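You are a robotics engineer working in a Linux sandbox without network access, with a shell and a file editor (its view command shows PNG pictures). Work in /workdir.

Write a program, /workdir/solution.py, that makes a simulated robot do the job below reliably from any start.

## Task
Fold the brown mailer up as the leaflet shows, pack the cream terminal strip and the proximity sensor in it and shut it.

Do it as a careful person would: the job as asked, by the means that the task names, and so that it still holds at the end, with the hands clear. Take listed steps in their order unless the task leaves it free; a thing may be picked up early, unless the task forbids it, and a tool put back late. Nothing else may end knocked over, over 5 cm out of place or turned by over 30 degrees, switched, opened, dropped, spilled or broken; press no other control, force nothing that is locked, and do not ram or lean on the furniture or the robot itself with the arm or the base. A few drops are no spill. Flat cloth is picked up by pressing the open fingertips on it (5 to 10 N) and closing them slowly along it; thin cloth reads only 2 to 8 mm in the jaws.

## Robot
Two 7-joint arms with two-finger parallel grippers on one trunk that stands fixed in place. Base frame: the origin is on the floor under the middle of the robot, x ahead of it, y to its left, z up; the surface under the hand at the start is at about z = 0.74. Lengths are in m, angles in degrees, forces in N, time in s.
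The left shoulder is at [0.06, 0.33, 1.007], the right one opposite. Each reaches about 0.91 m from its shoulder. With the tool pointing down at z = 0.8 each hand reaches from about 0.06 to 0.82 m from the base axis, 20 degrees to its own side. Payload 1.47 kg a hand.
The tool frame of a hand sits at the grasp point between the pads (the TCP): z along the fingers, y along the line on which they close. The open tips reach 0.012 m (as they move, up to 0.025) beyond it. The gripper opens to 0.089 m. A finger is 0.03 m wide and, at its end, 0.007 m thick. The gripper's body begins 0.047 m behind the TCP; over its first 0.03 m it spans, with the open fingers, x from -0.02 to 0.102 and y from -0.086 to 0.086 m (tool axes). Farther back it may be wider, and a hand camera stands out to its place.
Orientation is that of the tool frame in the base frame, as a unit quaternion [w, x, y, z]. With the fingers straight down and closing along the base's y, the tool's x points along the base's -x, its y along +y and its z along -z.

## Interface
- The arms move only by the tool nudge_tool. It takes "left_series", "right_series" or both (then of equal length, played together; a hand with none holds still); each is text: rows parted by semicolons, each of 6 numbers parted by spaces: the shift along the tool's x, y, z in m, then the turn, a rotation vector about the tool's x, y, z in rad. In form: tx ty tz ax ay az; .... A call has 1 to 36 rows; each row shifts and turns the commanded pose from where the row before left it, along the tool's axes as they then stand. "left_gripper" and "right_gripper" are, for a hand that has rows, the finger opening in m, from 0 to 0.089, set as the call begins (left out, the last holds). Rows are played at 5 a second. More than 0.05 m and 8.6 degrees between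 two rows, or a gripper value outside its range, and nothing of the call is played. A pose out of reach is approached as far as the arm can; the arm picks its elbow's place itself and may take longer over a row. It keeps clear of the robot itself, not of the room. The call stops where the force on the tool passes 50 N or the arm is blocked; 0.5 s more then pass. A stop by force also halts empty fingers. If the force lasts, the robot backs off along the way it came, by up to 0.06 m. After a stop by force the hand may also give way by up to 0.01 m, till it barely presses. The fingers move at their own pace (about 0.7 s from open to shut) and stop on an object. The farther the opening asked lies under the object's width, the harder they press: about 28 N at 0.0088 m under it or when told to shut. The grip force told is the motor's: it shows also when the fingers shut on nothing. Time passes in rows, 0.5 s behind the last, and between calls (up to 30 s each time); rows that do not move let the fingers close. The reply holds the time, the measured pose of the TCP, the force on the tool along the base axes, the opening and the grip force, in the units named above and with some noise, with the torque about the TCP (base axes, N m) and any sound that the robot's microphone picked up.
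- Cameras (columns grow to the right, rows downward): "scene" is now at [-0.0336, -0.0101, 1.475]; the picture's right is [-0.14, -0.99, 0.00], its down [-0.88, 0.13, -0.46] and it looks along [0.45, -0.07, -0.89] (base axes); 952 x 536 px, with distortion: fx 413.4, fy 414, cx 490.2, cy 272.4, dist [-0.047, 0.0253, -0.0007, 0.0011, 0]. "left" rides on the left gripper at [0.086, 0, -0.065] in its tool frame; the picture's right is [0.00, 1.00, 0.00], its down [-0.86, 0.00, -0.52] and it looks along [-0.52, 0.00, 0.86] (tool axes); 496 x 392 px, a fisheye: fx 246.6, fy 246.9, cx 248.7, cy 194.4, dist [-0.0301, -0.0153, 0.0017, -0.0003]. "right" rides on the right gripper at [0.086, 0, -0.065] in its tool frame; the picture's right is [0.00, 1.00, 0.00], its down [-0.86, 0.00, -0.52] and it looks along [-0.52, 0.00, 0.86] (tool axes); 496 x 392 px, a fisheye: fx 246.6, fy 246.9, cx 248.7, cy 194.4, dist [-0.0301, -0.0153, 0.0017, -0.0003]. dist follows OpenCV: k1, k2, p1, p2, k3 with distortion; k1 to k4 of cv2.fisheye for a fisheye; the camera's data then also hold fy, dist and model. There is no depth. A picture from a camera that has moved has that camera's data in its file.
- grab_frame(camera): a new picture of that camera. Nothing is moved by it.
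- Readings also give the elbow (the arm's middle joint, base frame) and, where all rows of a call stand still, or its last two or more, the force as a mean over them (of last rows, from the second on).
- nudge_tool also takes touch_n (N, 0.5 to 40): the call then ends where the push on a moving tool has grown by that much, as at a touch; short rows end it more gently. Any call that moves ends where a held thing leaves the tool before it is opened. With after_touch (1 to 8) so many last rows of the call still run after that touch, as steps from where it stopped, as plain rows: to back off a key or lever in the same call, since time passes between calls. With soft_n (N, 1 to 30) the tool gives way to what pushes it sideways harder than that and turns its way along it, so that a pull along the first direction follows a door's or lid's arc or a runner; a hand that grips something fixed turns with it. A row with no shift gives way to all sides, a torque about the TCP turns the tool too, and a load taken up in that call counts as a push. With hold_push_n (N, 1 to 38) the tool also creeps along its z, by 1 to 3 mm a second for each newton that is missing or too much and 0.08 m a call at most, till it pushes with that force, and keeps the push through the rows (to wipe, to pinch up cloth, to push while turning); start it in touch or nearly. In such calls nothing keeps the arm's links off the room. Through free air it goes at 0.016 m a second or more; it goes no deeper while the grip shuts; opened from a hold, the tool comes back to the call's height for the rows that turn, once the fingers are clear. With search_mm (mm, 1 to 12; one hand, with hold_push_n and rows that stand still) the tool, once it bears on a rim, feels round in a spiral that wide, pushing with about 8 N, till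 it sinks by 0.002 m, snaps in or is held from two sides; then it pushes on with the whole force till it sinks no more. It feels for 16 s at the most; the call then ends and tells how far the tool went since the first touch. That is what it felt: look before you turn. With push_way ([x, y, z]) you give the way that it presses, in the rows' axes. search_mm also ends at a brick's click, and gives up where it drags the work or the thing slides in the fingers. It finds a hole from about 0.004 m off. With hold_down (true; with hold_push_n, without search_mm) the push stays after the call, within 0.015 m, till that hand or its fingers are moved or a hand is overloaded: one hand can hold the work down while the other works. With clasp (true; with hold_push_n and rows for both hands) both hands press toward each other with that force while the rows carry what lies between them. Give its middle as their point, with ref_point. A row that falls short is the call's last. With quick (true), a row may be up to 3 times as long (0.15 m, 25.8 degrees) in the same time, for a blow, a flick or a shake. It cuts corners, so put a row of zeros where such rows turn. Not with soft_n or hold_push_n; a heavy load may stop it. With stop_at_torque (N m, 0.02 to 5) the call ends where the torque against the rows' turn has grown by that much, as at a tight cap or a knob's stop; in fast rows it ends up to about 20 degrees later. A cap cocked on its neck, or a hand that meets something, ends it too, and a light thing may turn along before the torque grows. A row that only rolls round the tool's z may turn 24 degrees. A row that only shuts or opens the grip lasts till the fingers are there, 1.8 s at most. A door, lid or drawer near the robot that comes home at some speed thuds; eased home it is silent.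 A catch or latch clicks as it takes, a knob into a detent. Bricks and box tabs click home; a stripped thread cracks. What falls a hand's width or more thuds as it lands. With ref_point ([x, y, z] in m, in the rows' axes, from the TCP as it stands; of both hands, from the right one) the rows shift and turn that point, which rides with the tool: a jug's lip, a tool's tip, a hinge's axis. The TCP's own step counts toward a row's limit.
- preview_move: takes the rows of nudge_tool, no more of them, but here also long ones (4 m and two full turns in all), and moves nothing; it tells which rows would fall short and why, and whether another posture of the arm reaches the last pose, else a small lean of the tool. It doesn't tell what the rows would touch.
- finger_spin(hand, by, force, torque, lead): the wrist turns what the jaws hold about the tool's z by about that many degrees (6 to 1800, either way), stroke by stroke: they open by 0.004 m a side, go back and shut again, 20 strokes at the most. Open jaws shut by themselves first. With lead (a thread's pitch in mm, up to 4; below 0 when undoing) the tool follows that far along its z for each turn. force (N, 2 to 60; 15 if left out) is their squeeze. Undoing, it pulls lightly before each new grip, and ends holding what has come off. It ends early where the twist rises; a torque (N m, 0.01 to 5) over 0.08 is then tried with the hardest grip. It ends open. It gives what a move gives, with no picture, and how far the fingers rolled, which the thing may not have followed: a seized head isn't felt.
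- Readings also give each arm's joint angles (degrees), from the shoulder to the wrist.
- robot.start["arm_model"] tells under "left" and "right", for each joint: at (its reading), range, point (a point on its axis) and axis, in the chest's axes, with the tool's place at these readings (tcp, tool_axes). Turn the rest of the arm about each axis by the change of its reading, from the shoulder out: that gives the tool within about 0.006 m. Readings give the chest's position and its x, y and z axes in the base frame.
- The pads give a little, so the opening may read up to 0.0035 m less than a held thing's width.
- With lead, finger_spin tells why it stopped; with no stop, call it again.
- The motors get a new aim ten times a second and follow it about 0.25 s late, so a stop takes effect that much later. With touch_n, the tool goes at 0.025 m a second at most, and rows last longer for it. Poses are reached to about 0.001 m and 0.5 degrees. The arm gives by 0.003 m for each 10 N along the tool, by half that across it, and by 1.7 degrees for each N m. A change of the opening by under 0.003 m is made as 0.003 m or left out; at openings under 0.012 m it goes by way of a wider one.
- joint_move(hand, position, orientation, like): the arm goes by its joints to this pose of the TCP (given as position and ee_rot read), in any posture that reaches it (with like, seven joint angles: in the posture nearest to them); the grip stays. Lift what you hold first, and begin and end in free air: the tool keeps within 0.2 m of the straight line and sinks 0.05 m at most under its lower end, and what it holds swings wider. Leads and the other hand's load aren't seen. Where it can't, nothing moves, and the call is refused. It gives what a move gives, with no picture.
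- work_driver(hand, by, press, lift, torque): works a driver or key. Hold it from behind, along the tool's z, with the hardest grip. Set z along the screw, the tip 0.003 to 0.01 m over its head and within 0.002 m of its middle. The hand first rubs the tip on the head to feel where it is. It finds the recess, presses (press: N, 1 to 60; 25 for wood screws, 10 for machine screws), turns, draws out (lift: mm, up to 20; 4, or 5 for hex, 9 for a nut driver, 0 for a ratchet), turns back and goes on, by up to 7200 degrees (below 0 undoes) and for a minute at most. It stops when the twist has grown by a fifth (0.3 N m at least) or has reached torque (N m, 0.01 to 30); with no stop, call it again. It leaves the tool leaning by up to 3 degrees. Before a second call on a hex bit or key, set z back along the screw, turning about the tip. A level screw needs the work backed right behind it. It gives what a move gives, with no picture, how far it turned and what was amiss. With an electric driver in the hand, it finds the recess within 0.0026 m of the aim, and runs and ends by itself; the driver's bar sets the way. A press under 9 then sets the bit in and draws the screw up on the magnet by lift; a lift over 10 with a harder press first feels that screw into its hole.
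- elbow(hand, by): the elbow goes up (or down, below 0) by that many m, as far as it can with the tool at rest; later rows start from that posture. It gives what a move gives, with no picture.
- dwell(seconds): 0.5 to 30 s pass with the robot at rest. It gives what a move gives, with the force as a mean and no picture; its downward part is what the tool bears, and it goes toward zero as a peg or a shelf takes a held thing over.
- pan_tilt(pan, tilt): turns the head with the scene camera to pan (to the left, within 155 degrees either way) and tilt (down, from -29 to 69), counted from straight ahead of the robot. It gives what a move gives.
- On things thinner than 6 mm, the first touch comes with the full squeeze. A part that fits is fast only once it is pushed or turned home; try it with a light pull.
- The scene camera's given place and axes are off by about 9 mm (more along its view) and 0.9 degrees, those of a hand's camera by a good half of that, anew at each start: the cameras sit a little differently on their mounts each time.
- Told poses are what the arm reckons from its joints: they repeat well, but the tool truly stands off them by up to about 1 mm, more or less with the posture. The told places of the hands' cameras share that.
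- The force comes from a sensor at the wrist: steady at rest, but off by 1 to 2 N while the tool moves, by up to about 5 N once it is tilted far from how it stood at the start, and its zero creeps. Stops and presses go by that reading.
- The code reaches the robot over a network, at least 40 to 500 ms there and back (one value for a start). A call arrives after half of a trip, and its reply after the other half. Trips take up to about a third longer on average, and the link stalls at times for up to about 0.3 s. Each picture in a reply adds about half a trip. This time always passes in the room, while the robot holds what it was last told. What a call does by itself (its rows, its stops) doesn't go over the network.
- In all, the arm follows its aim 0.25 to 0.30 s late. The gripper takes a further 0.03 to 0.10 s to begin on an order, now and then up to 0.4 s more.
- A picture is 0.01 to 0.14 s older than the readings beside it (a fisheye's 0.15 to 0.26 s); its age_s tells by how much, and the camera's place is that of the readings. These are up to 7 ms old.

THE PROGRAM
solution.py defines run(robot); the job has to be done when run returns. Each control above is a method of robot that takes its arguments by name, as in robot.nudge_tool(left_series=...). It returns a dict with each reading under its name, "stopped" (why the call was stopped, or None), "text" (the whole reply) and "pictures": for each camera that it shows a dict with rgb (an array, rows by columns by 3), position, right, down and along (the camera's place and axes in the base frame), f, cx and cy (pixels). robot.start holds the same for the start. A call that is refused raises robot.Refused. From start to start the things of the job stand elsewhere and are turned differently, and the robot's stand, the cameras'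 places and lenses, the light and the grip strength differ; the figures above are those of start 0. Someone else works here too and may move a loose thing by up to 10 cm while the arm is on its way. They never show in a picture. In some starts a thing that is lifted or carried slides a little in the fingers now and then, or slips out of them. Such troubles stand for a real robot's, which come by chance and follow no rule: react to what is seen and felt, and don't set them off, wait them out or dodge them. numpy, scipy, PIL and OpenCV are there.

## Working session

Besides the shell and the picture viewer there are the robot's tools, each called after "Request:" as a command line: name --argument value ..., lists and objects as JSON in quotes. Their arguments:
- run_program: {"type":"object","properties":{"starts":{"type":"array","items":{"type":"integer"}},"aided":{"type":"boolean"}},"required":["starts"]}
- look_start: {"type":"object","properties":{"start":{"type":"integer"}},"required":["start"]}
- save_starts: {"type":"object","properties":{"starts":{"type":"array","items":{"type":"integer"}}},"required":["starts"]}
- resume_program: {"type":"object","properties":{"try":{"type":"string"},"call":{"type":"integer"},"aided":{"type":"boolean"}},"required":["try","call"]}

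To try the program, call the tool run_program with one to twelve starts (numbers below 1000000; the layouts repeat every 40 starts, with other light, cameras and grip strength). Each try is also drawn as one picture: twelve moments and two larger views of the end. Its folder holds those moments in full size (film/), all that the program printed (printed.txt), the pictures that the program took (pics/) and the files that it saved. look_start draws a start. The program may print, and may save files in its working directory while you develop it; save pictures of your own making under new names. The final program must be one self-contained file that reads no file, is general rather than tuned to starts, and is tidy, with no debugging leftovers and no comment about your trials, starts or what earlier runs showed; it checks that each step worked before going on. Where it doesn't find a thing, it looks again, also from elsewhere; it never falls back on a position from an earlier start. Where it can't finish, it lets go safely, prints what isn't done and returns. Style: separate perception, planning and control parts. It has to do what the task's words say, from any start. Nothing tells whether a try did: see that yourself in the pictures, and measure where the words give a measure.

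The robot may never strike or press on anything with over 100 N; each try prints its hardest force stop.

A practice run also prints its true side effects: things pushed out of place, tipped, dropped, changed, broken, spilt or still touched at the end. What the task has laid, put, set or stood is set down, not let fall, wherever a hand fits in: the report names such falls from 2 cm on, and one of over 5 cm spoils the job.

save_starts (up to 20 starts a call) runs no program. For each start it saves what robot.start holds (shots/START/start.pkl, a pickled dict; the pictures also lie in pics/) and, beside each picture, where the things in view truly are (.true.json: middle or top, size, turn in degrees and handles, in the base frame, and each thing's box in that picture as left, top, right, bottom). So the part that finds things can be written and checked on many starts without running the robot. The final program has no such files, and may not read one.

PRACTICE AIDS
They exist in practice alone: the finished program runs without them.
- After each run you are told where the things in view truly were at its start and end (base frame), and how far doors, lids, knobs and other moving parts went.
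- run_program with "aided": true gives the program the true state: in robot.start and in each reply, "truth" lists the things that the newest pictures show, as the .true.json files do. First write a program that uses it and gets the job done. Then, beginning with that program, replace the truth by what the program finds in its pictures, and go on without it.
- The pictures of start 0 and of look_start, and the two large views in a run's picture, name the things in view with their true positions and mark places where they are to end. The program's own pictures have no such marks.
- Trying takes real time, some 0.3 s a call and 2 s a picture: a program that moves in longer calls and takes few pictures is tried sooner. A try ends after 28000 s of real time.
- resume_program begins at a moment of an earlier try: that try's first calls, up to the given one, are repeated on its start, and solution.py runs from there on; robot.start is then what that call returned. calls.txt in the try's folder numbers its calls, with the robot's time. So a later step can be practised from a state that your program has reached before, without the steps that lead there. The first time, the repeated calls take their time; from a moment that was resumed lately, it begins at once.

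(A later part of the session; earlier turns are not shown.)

Request:
run_program --starts '[6,16,13,30,8]' --aided true

```text
start 6: the program ran to its end; ended at 683 s after 280 calls; force stops 0; side effects: spares box flap is still touched; picture: runs/045_start6/film.png
truly, at the start (base frame, m): brown mailer middle [0.385, -0.051, 0.741], turned -93.0 degrees; cream terminal strip middle [0.385, 0.306, 0.748], turned -76.0 degrees; brown mailer inside top [0.389, -0.051, 0.743], turned -93.0 degrees; proximity sensor middle [0.378, -0.373, 0.752], turned -107.0 degrees; brown mailer left wall top middle [0.392, 0.109, 0.741], turned to 0.0 degrees (shut 90.0, open 0.0); brown mailer left outer wall middle [0.391, 0.074, 0.741], turned to -0.0 degrees (shut 90.0, open 0.0); brown mailer left inner wall middle [0.394, 0.143, 0.741], turned to 0.0 degrees (shut 90.0, open 0.0); brown mailer left front ear middle [0.304, 0.068, 0.741], turned to -0.0 degrees (shut 90.0, open 0.0); brown mailer left back ear middle [0.477, 0.06, 0.741], turned to 0.0 degrees (shut 90.0, open 0.0); brown mailer right inner wall middle [0.376, -0.245, 0.741], turned to 0.0 degrees (shut 90.0, open 0.0); brown mailer right wall top middle [0.378, -0.211, 0.741], turned to 0.0 degrees (shut 90.0, open 0.0); brown mailer right outer wall middle [0.379, -0.176, 0.741], turned to -0.0 degrees (shut 90.0, open 0.0); brown mailer right back ear middle [0.466, -0.17, 0.741], turned to 0.0 degrees (shut 90.0, open 0.0); brown mailer right front ear middle [0.293, -0.162, 0.741], turned to -0.0 degrees (shut 90.0, open 0.0); brown mailer front wall middle [0.297, -0.047, 0.741], turned to 0.0 degrees (shut 90.0, open 0.0); brown mailer back wall middle [0.473, -0.055,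 0.741], turned to -0.0 degrees (shut 90.0, open 0.0)
truly, at the end (base frame, m): brown mailer middle [0.43, 0.013, 0.741], turned -83.0 degrees; cream terminal strip middle [0.427, 0.036, 0.751], turned -174.0 degrees; brown mailer inside top [0.434, 0.013, 0.743], turned -83.0 degrees; proximity sensor middle [0.423, -0.012, 0.755], turned -174.0 degrees; brown mailer tuck flap middle [0.487, 0.019, 0.942], turned to 0.4 degrees (shut 90.0, open 0.0); brown mailer left lid wing middle [0.475, 0.124, 0.86], turned to 0.2 degrees (shut 90.0, open 0.0); brown mailer lid middle [0.487, 0.019, 0.859], turned to 0.2 degrees (shut 90.0, open 0.0); brown mailer left wall top middle [0.419, 0.102, 0.805], turned to 89.6 degrees (shut 90.0, open 0.0); brown mailer left back ear middle [0.451, 0.106, 0.772], turned to 89.5 degrees (shut 90.0, open 0.0); brown mailer left inner wall middle [0.42, 0.098, 0.774], turned to 89.8 degrees (shut 90.0, open 0.0); brown mailer left outer wall middle [0.419, 0.105, 0.773], turned to 89.6 degrees (shut 90.0, open 0.0); brown mailer back wall middle [0.486, 0.019, 0.773], turned to 89.4 degrees (shut 90.0, open 0.0); brown mailer right lid wing middle [0.499, -0.086, 0.86], turned to 0.5 degrees (shut 90.0, open 0.0); brown mailer left front ear middle [0.388, 0.098, 0.772], turned to 89.5 degrees (shut 90.0, open 0.0); brown mailer front wall middle [0.373, 0.006, 0.773], turned to 89.6 degrees (shut 90.0, open 0.0); brown mailer right wall top middle [0.44, -0.077, 0.804], turned to 92.0 degrees (shut 90.0, open 0.0)
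truly, parts that move: brown mailer left wall top turns from 90 (shut) to 0 (open) degrees: 0 at the start, 0 to 99.3 on the way, 89.6 at the end; brown mailer left outer wall turns from 90 (shut) to 0 (open) degrees: -0 at the start, -0 to 90.4 on the way, 89.6 at the end; brown mailer left inner wall turns from 90 (shut) to 0 (open) degrees: 0 at the start, 0 to 109.3 on the way, 89.8 at the end; brown mailer left front ear turns from 90 (shut) to 0 (open) degrees: -0 at the start, -12.3 to 142.1 on the way, 89.5 at the end; brown mailer left back ear turns from 90 (shut) to 0 (open) degrees: 0 at the start, -4.5 to 140.4 on the way, 89.5 at the end; brown mailer right inner wall turns from 90 (shut) to 0 (open) degrees: 0 at the start, 0 to 109.2 on the way, 87.3 at the end; brown mailer right wall top turns from 90 (shut) to 0 (open) degrees: 0 at the start, 0 to 98.8 on the way, 92 at the end; brown mailer right outer wall turns from 90 (shut) to 0 (open) degrees: -0 at the start, -0 to 90.4 on the way, 89.6 at the end
Stopped: the right hand cannot set out: no posture suits its way. Not done: fold the wings and the tuck; shut the lid.

start 16: the program ran to its end; ended at 632 s after 261 calls; force stops 0; side effects: none; picture: runs/045_start16/film.png
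truly, at the start (base frame, m): brown mailer middle [0.595, 0.032, 0.741], turned -72.0 degrees; cream terminal strip middle [0.627, 0.361, 0.748], turned 45.0 degrees; brown mailer inside top [0.599, 0.033, 0.743], turned -72.0 degrees; proximity sensor middle [0.624, -0.271, 0.752], turned -71.0 degrees; brown mailer left inner wall middle [0.534, 0.216, 0.741], turned to 0.0 degrees (shut 90.0, open 0.0); brown mailer left front ear middle [0.477, 0.113, 0.741], turned to -0.0 degrees (shut 90.0, open 0.0); brown mailer left wall top middle [0.544, 0.183, 0.741], turned to 0.0 degrees (shut 90.0, open 0.0); brown mailer left outer wall middle [0.556, 0.15, 0.741], turned to -0.0 degrees (shut 90.0, open 0.0); brown mailer left back ear middle [0.641, 0.168, 0.741], turned to 0.0 degrees (shut 90.0, open 0.0); brown mailer front wall middle [0.512, 0.004, 0.741], turned to 0.0 degrees (shut 90.0, open 0.0)
truly, at the end (base frame, m): brown mailer middle [0.489, -0.002, 0.741], turned -93.0 degrees; cream terminal strip middle [0.491, 0.022, 0.751], turned -4.0 degrees; brown mailer inside top [0.493, -0.002, 0.743], turned -93.0 degrees; proximity sensor middle [0.606, -0.221, 0.752], turned -72.0 degrees; brown mailer right lid wing middle [0.54, -0.11, 0.86], turned to 0.4 degrees (shut 90.0, open 0.0); brown mailer right wall top middle [0.484, -0.092, 0.805], turned to 86.6 degrees (shut 90.0, open 0.0); brown mailer right outer wall middle [0.484, -0.095, 0.773], turned to 89.6 degrees (shut 90.0, open 0.0); brown mailer right inner wall middle [0.484, -0.088, 0.774], turned to 92.8 degrees (shut 90.0, open 0.0); brown mailer lid middle [0.546, -0.005, 0.859], turned to 1.0 degrees (shut 90.0, open 0.0); brown mailer right front ear middle [0.452, -0.09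, 0.772], turned to 89.5 degrees (shut 90.0, open 0.0); brown mailer tuck flap middle [0.545, -0.005, 0.942], turned to 1.4 degrees (shut 90.0, open 0.0); yellow cloth middle [0.766, -0.379, 0.757], its own corners [[0.867, -0.354, 0.748], [0.846, -0.434, 0.741], [0.714, -0.415, 0.741], [0.717, -0.279, 0.741]], 29% lying open; brown mailer back wall middle [0.546, -0.005, 0.773], turned to 89.2 degrees (shut 90.0, open 0.0); brown mailer front wall middle [0.433, 0.001, 0.773], turned to 89.4 degrees (shut 90.0, open 0.0); brown mailer left lid wing middle [0.553, 0.1, 0.86], turned to 0.2 degrees (shut 90.0, open 0.0); brown mailer left wall top middle [0.495, 0.088, 0.805], turned to 86.1 degrees (shut 90.0, open 0.0)
truly, parts that move: brown mailer left inner wall turns from 90 (shut) to 0 (open) degrees: 0 at the start, 0 to 108.2 on the way, 93.2 at the end; brown mailer left front ear turns from 90 (shut) to 0 (open) degrees: -0 at the start, -12.3 to 146 on the way, 89.5 at the end; brown mailer left wall top turns from 90 (shut) to 0 (open) degrees: 0 at the start, 0 to 99 on the way, 86.1 at the end; brown mailer left outer wall turns from 90 (shut) to 0 (open) degrees: -0 at the start, -0 to 90.4 on the way, 89.6 at the end; brown mailer left back ear turns from 90 (shut) to 0 (open) degrees: 0 at the start, -4.7 to 133 on the way, 89.5 at the end; brown mailer front wall turns from 90 (shut) to 0 (open) degrees: 0 at the start, 0 to 142.3 on the way, 89.4 at the end; brown mailer right front ear turns from 90 (shut) to 0 (open) degrees: -0 at the start, -12.3 to 148.2 on the way, 89.5 at the end; brown mailer back wall turns from 90 (shut) to 0 (open) degrees: -0 at the start, -0 to 137.8 on the way, 89.2 at the end
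Stopped: the right hand was held up: the pose is out of reach. Not done: pack the parts; fold the wings and the tuck; shut the lid.

start 13: the program ran to its end; ended at 112 s after 56 calls; force stops 0; side effects: spares box front is still touched; spares box back is still touched; picture: runs/045_start13/film.png
truly, at the start (base frame, m): brown mailer middle [0.374, -0.197, 0.741], turned -77.0 degrees; cream terminal strip middle [0.36, 0.171, 0.748], turned -88.0 degrees; brown mailer inside top [0.378, -0.196, 0.743], turned -77.0 degrees; proximity sensor middle [0.36, -0.43, 0.752], turned -90.0 degrees; brown mailer left lid wing middle [0.521, -0.055, 0.741], turned to 0.0 degrees (shut 90.0, open 0.0); brown mailer left back ear middle [0.433, -0.065, 0.741], turned to 0.0 degrees (shut 90.0, open 0.0); brown mailer lid middle [0.544, -0.158, 0.741], turned to -0.0 degrees (shut 90.0, open 0.0); brown mailer back wall middle [0.46, -0.177, 0.741], turned to -0.0 degrees (shut 90.0, open 0.0); brown mailer left outer wall middle [0.346, -0.075, 0.741], turned to -0.0 degrees (shut 90.0, open 0.0); brown mailer tuck flap middle [0.624, -0.139, 0.741], turned to -0.0 degrees (shut 90.0, open 0.0); brown mailer left wall top middle [0.338, -0.041, 0.741], turned to 0.0 degrees (shut 90.0, open 0.0); brown mailer right inner wall middle [0.417, -0.386, 0.741], turned to 0.0 degrees (shut 90.0, open 0.0); brown mailer left inner wall middle [0.33, -0.008, 0.741], turned to 0.0 degrees (shut 90.0, open 0.0); yellow cloth middle [0.516, -0.579, 0.757], its own corners [[0.617, -0.554, 0.748], [0.597, -0.634, 0.741], [0.464, -0.615, 0.741], [0.467, -0.479, 0.741]], 29% lying open; brown mailer right wall top middle [0.41, -0.353, 0.741], turned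 to 0.0 degrees (shut 90.0, open 0.0); brown mailer right outer wall middle [0.402, -0.319, 0.741], turned to -0.0 degrees (shut 90.0, open 0.0)
truly, at the end (base frame, m): brown mailer middle [0.407, -0.189, 0.793], turned -77.0 degrees; cream terminal strip middle [0.36, 0.171, 0.748], turned -88.0 degrees; brown mailer inside top [0.41, -0.189, 0.79], turned -77.0 degrees; proximity sensor middle [0.36, -0.43, 0.752], turned -90.0 degrees; brown mailer back wall middle [0.465, -0.176, 0.742], turned to 59.2 degrees (shut 90.0, open 0.0); brown mailer front wall middle [0.368, -0.199, 0.87], turned to 4.5 degrees (shut 90.0, open 0.0); brown mailer lid middle [0.549, -0.157, 0.742], turned to 1.8 degrees (shut 90.0, open 0.0); brown mailer left front ear middle [0.342, -0.087, 0.869], turned to 0.0 degrees (shut 90.0, open 0.0); brown mailer right back ear middle [0.489, -0.288, 0.742], turned to 0.1 degrees (shut 90.0, open 0.0); brown mailer right lid wing middle [0.573, -0.259, 0.742], turned to 0.2 degrees (shut 90.0, open 0.0); brown mailer right outer wall middle [0.435, -0.311, 0.793], turned to 0.0 degrees (shut 90.0, open 0.0); brown mailer left back ear middle [0.437, -0.064, 0.742], turned to 0.0 degrees (shut 90.0, open 0.0); brown mailer left lid wing middle [0.525, -0.054, 0.742], turned to 0.1 degrees (shut 90.0, open 0.0); brown mailer left outer wall middle [0.379, -0.068, 0.793], turned to 0.0 degrees (shut 90.0, open 0.0); brown mailer right front ear middle [0.394, -0.31, 0.869], turned to 0.0 degrees (shut 90.0, open 0.0); brown mailer tuck flap middle [0.629, -0.138, 0.742], turned to -0.0 degrees (shut 90.0, open 0.0)
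truly, parts that move: brown mailer left lid wing turns from 90 (shut) to 0 (open) degrees: 0 at the start, 0 to 0.1 on the way, 0.1 at the end; brown mailer left back ear turns from 90 (shut) to 0 (open) degrees: 0 at the start, 0 to 0 on the way, 0 at the end; brown mailer lid turns from 90 (shut) to 0 (open) degrees: -0 at the start, -0 to 2 on the way, 1.8 at the end; brown mailer back wall turns from 90 (shut) to 0 (open) degrees: -0 at the start, -0 to 59.2 on the way, 59.2 at the end; brown mailer left outer wall turns from 90 (shut) to 0 (open) degrees: -0 at the start, -0 to -0 on the way, 0 at the end; brown mailer tuck flap turns from 90 (shut) to 0 (open) degrees: -0 at the start, -0 to -0 on the way, -0 at the end; brown mailer left wall top turns from 90 (shut) to 0 (open) degrees: 0 at the start, 0 to 0 on the way, 0 at the end; brown mailer right inner wall turns from 90 (shut) to 0 (open) degrees: 0 at the start, 0 to 0 on the way, -0 at the end
Stopped: the left hand was held up: the pose is out of reach. Not done: fold the front wall up; fold the back wall up; fold the ears and the side walls in; pack the parts; fold the wings and the tuck; shut the lid.

start 30: the program ran to its end; ended at 803 s after 331 calls; force stops 0; side effects: none; picture: runs/045_start30/film.png
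truly, at the start (base frame, m): brown mailer middle [0.458, -0.246, 0.741], turned -65.0 degrees; cream terminal strip middle [0.449, 0.212, 0.748], turned -51.0 degrees; brown mailer inside top [0.462, -0.245, 0.743], turned -65.0 degrees; proximity sensor middle [0.454, -0.485, 0.752], turned -76.0 degrees; brown mailer right front ear middle [0.427, -0.387, 0.741], turned to -0.0 degrees (shut 90.0, open 0.0); brown mailer right inner wall middle [0.539, -0.423, 0.741], turned to 0.0 degrees (shut 90.0, open 0.0); brown mailer right wall top middle [0.525, -0.392, 0.741], turned to 0.0 degrees (shut 90.0, open 0.0); brown mailer right outer wall middle [0.51, -0.36, 0.741], turned to -0.0 degrees (shut 90.0, open 0.0); brown mailer left inner wall middle [0.377, -0.07, 0.741], turned to 0.0 degrees (shut 90.0, open 0.0); brown mailer left wall top middle [0.392, -0.101, 0.741], turned to 0.0 degrees (shut 90.0, open 0.0); brown mailer left outer wall middle [0.406, -0.133, 0.741], turned to -0.0 degrees (shut 90.0, open 0.0); brown mailer front wall middle [0.378, -0.283, 0.741], turned to 0.0 degrees (shut 90.0, open 0.0); brown mailer left back ear middle [0.489, -0.106, 0.741], turned to 0.0 degrees (shut 90.0, open 0.0); yellow cloth middle [0.616, -0.629, 0.757], its own corners [[0.717, -0.604, 0.748], [0.697, -0.684, 0.741], [0.564, -0.665, 0.741], [0.567, -0.529, 0.741]], 29% lying open; brown mailer left front ear middle [0.332, -0.178, 0.741], turned to -0.0 degrees (shut 90.0, open 0.0); brown mailer right back ear middle [0.585, -0.315, 0.741], turned to 0.0 degrees (shut 90.0, open 0.0)
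truly, at the end (base frame, m): brown mailer left wall top middle [0.461, 0.012, 0.805], turned to 86.5 degrees (shut 90.0, open 0.0); brown mailer right wall top middle [0.456, -0.168, 0.805], turned to 86.9 degrees (shut 90.0, open 0.0); grey t-shirt middle [0.657, 0.317, 0.784], its own corners (two of the hem, then the upper outer ends) [[0.666, 0.223, 0.744], [0.638, 0.328, 0.742], [0.786, 0.237, 0.752], [0.597, 0.248, 0.741]], the middle of its top edge [0.689, 0.428, 0.744], 12% lying open; brown mailer left outer wall middle [0.461, 0.016, 0.773], turned to 89.6 degrees (shut 90.0, open 0.0); brown mailer left inner wall middle [0.461, 0.009, 0.774], turned to 92.8 degrees (shut 90.0, open 0.0); brown mailer left lid wing middle [0.461, -0.001, 0.782], turned to 103.2 degrees (shut 90.0, open 0.0); yellow cloth middle [0.616, -0.629, 0.757], its own corners [[0.717, -0.604, 0.748], [0.697, -0.684, 0.741], [0.564, -0.665, 0.741], [0.567, -0.529, 0.741]], 29% lying open; brown mailer right outer wall middle [0.456, -0.171, 0.773], turned to 89.6 degrees (shut 90.0, open 0.0); brown mailer right inner wall middle [0.456, -0.164, 0.774], turned to 92.4 degrees (shut 90.0, open 0.0); brown mailer lid middle [0.459, -0.078, 0.805], turned to 88.5 degrees (shut 90.0, open 0.0); brown mailer tuck flap middle [0.405, -0.076, 0.777], turned to 91.1 degrees (shut 90.0, open 0.0); brown mailer front wall middle [0.402, -0.076, 0.773], turned to 89.2 degrees (shut 90.0, open 0.0); folded grey t-shirt middle [0.503, 0.581, 0.769], turned -89.0 degrees
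truly, parts that move: brown mailer right front ear turns from 90 (shut) to 0 (open) degrees: -0 at the start, -11.7 to 142.9 on the way, 89.5 at the end; brown mailer right inner wall turns from 90 (shut) to 0 (open) degrees: 0 at the start, 0 to 108.6 on the way, 92.4 at the end; brown mailer right wall top turns from 90 (shut) to 0 (open) degrees: 0 at the start, 0 to 99.6 on the way, 86.9 at the end; brown mailer right outer wall turns from 90 (shut) to 0 (open) degrees: -0 at the start, -0 to 90.4 on the way, 89.6 at the end; brown mailer left inner wall turns from 90 (shut) to 0 (open) degrees: 0 at the start, 0 to 107.2 on the way, 92.8 at the end; brown mailer left wall top turns from 90 (shut) to 0 (open) degrees: 0 at the start, 0 to 98.4 on the way, 86.5 at the end; brown mailer left outer wall turns from 90 (shut) to 0 (open) degrees: -0 at the start, -0 to 90.4 on the way, 89.6 at the end; brown mailer front wall turns from 90 (shut) to 0 (open) degrees: 0 at the start, 0 to 142 on the way, 89.2 at the end
The mailer is folded, packed and shut.

start 8: the program ran to its end; ended at 530 s after 216 calls; force stops 0; side effects: none; picture: runs/045_start8/film.png
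truly, at the start (base frame, m): brown mailer middle [0.312, -0.092, 0.741], turned -99.0 degrees; cream terminal strip middle [0.382, 0.216, 0.748], turned -102.0 degrees; brown mailer inside top [0.316, -0.093, 0.743], turned -99.0 degrees; proximity sensor middle [0.372, -0.416, 0.752], turned -61.0 degrees; brown mailer left back ear middle [0.415, 0.008, 0.741], turned to 0.0 degrees (shut 90.0, open 0.0); brown mailer left lid wing middle [0.501, -0.015, 0.741], turned to 0.0 degrees (shut 90.0, open 0.0); brown mailer left wall top middle [0.336, 0.066, 0.741], turned to 0.0 degrees (shut 90.0, open 0.0); brown mailer left outer wall middle [0.331, 0.031, 0.741], turned to -0.0 degrees (shut 90.0, open 0.0); brown mailer left inner wall middle [0.341, 0.099, 0.741], turned to 0.0 degrees (shut 90.0, open 0.0); brown mailer back wall middle [0.399, -0.106, 0.741], turned to -0.0 degrees (shut 90.0, open 0.0); brown mailer lid middle [0.485, -0.119, 0.741], turned to -0.0 degrees (shut 90.0, open 0.0); brown mailer tuck flap middle [0.566, -0.131, 0.741], turned to -0.0 degrees (shut 90.0, open 0.0); brown mailer right back ear middle [0.381, -0.219, 0.741], turned to 0.0 degrees (shut 90.0, open 0.0); brown mailer left front ear middle [0.244, 0.034, 0.741], turned to -0.0 degrees (shut 90.0, open 0.0); brown mailer right wall top middle [0.288, -0.251, 0.741], turned to 0.0 degrees (shut 90.0, open 0.0); brown mailer right inner wall middle [0.283, -0.284, 0.741], turned to 0.0 degrees (shut 90.0, open 0.0)
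truly, at the end (base frame, m): brown mailer middle [0.431, -0.072, 0.741], turned -90.0 degrees; cream terminal strip middle [0.382, 0.216, 0.748], turned -102.0 degrees; brown mailer inside top [0.435, -0.072, 0.743], turned -90.0 degrees; proximity sensor middle [0.372, -0.416, 0.752], turned -61.0 degrees; grey t-shirt middle [0.557, 0.417, 0.784], its own corners (two of the hem, then the upper outer ends) [[0.566, 0.323, 0.744], [0.538, 0.428, 0.742], [0.686, 0.337, 0.752], [0.497, 0.348, 0.741]], the middle of its top edge [0.589, 0.528, 0.744], 12% lying open; brown mailer right lid wing middle [0.489, -0.177, 0.86], turned to 0.2 degrees (shut 90.0, open 0.0); yellow cloth middle [0.516, -0.529, 0.757], its own corners [[0.617, -0.504, 0.748], [0.597, -0.584, 0.741], [0.464, -0.565, 0.741], [0.467, -0.429, 0.741]], 29% lying open; brown mailer left lid wing middle [0.49, 0.033, 0.86], turned to 0.4 degrees (shut 90.0, open 0.0); brown mailer right inner wall middle [0.43, -0.266, 0.742], turned to -0.0 degrees (shut 90.0, open 0.0); brown mailer right wall top middle [0.43, -0.232, 0.742], turned to 0.0 degrees (shut 90.0, open 0.0); brown mailer tuck flap middle [0.489, -0.072, 0.942], turned to 1.4 degrees (shut 90.0, open 0.0); brown mailer right front ear middle [0.398, -0.164, 0.773], turned to 85.3 degrees (shut 90.0, open 0.0); brown mailer left wall top middle [0.431, 0.018, 0.805], turned to 80.6 degrees (shut 90.0, open 0.0); brown mailer right back ear middle [0.463, -0.165, 0.772], turned to 82.2 degrees (shut 90.0, open 0.0); brown mailer right outer wall middle [0.43, -0.197, 0.742], turned to 0.5 degrees (shut 90.0, open 0.0); brown mailer left outer wall middle [0.431, 0.021, 0.773], turned to 89.6 degrees (shut 90.0, open 0.0)
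truly, parts that move: brown mailer left back ear turns from 90 (shut) to 0 (open) degrees: 0 at the start, -3.5 to 130.6 on the way, 89.5 at the end; brown mailer left lid wing turns from 90 (shut) to 0 (open) degrees: 0 at the start, 0 to 0.5 on the way, 0.4 at the end; brown mailer left wall top turns from 90 (shut) to 0 (open) degrees: 0 at the start, 0 to 97.1 on the way, 80.6 at the end; brown mailer left outer wall turns from 90 (shut) to 0 (open) degrees: -0 at the start, -0 to 90.4 on the way, 89.6 at the end; brown mailer left inner wall turns from 90 (shut) to 0 (open) degrees: 0 at the start, 0 to 109.5 on the way, 98.7 at the end; brown mailer back wall turns from 90 (shut) to 0 (open) degrees: -0 at the start, -0 to 137 on the way, 88.2 at the end; brown mailer lid turns from 90 (shut) to 0 (open) degrees: -0 at the start, -0 to 6 on the way, 1.5 at the end; brown mailer tuck flap turns from 90 (shut) to 0 (open) degrees: -0 at the start, -0 to 2.4 on the way, 1.4 at the end
Stopped: the left hand cannot set out: no posture suits its way. Not done: fold the ears and the side walls in; pack the parts; fold the wings and the tuck; shut the lid.
```

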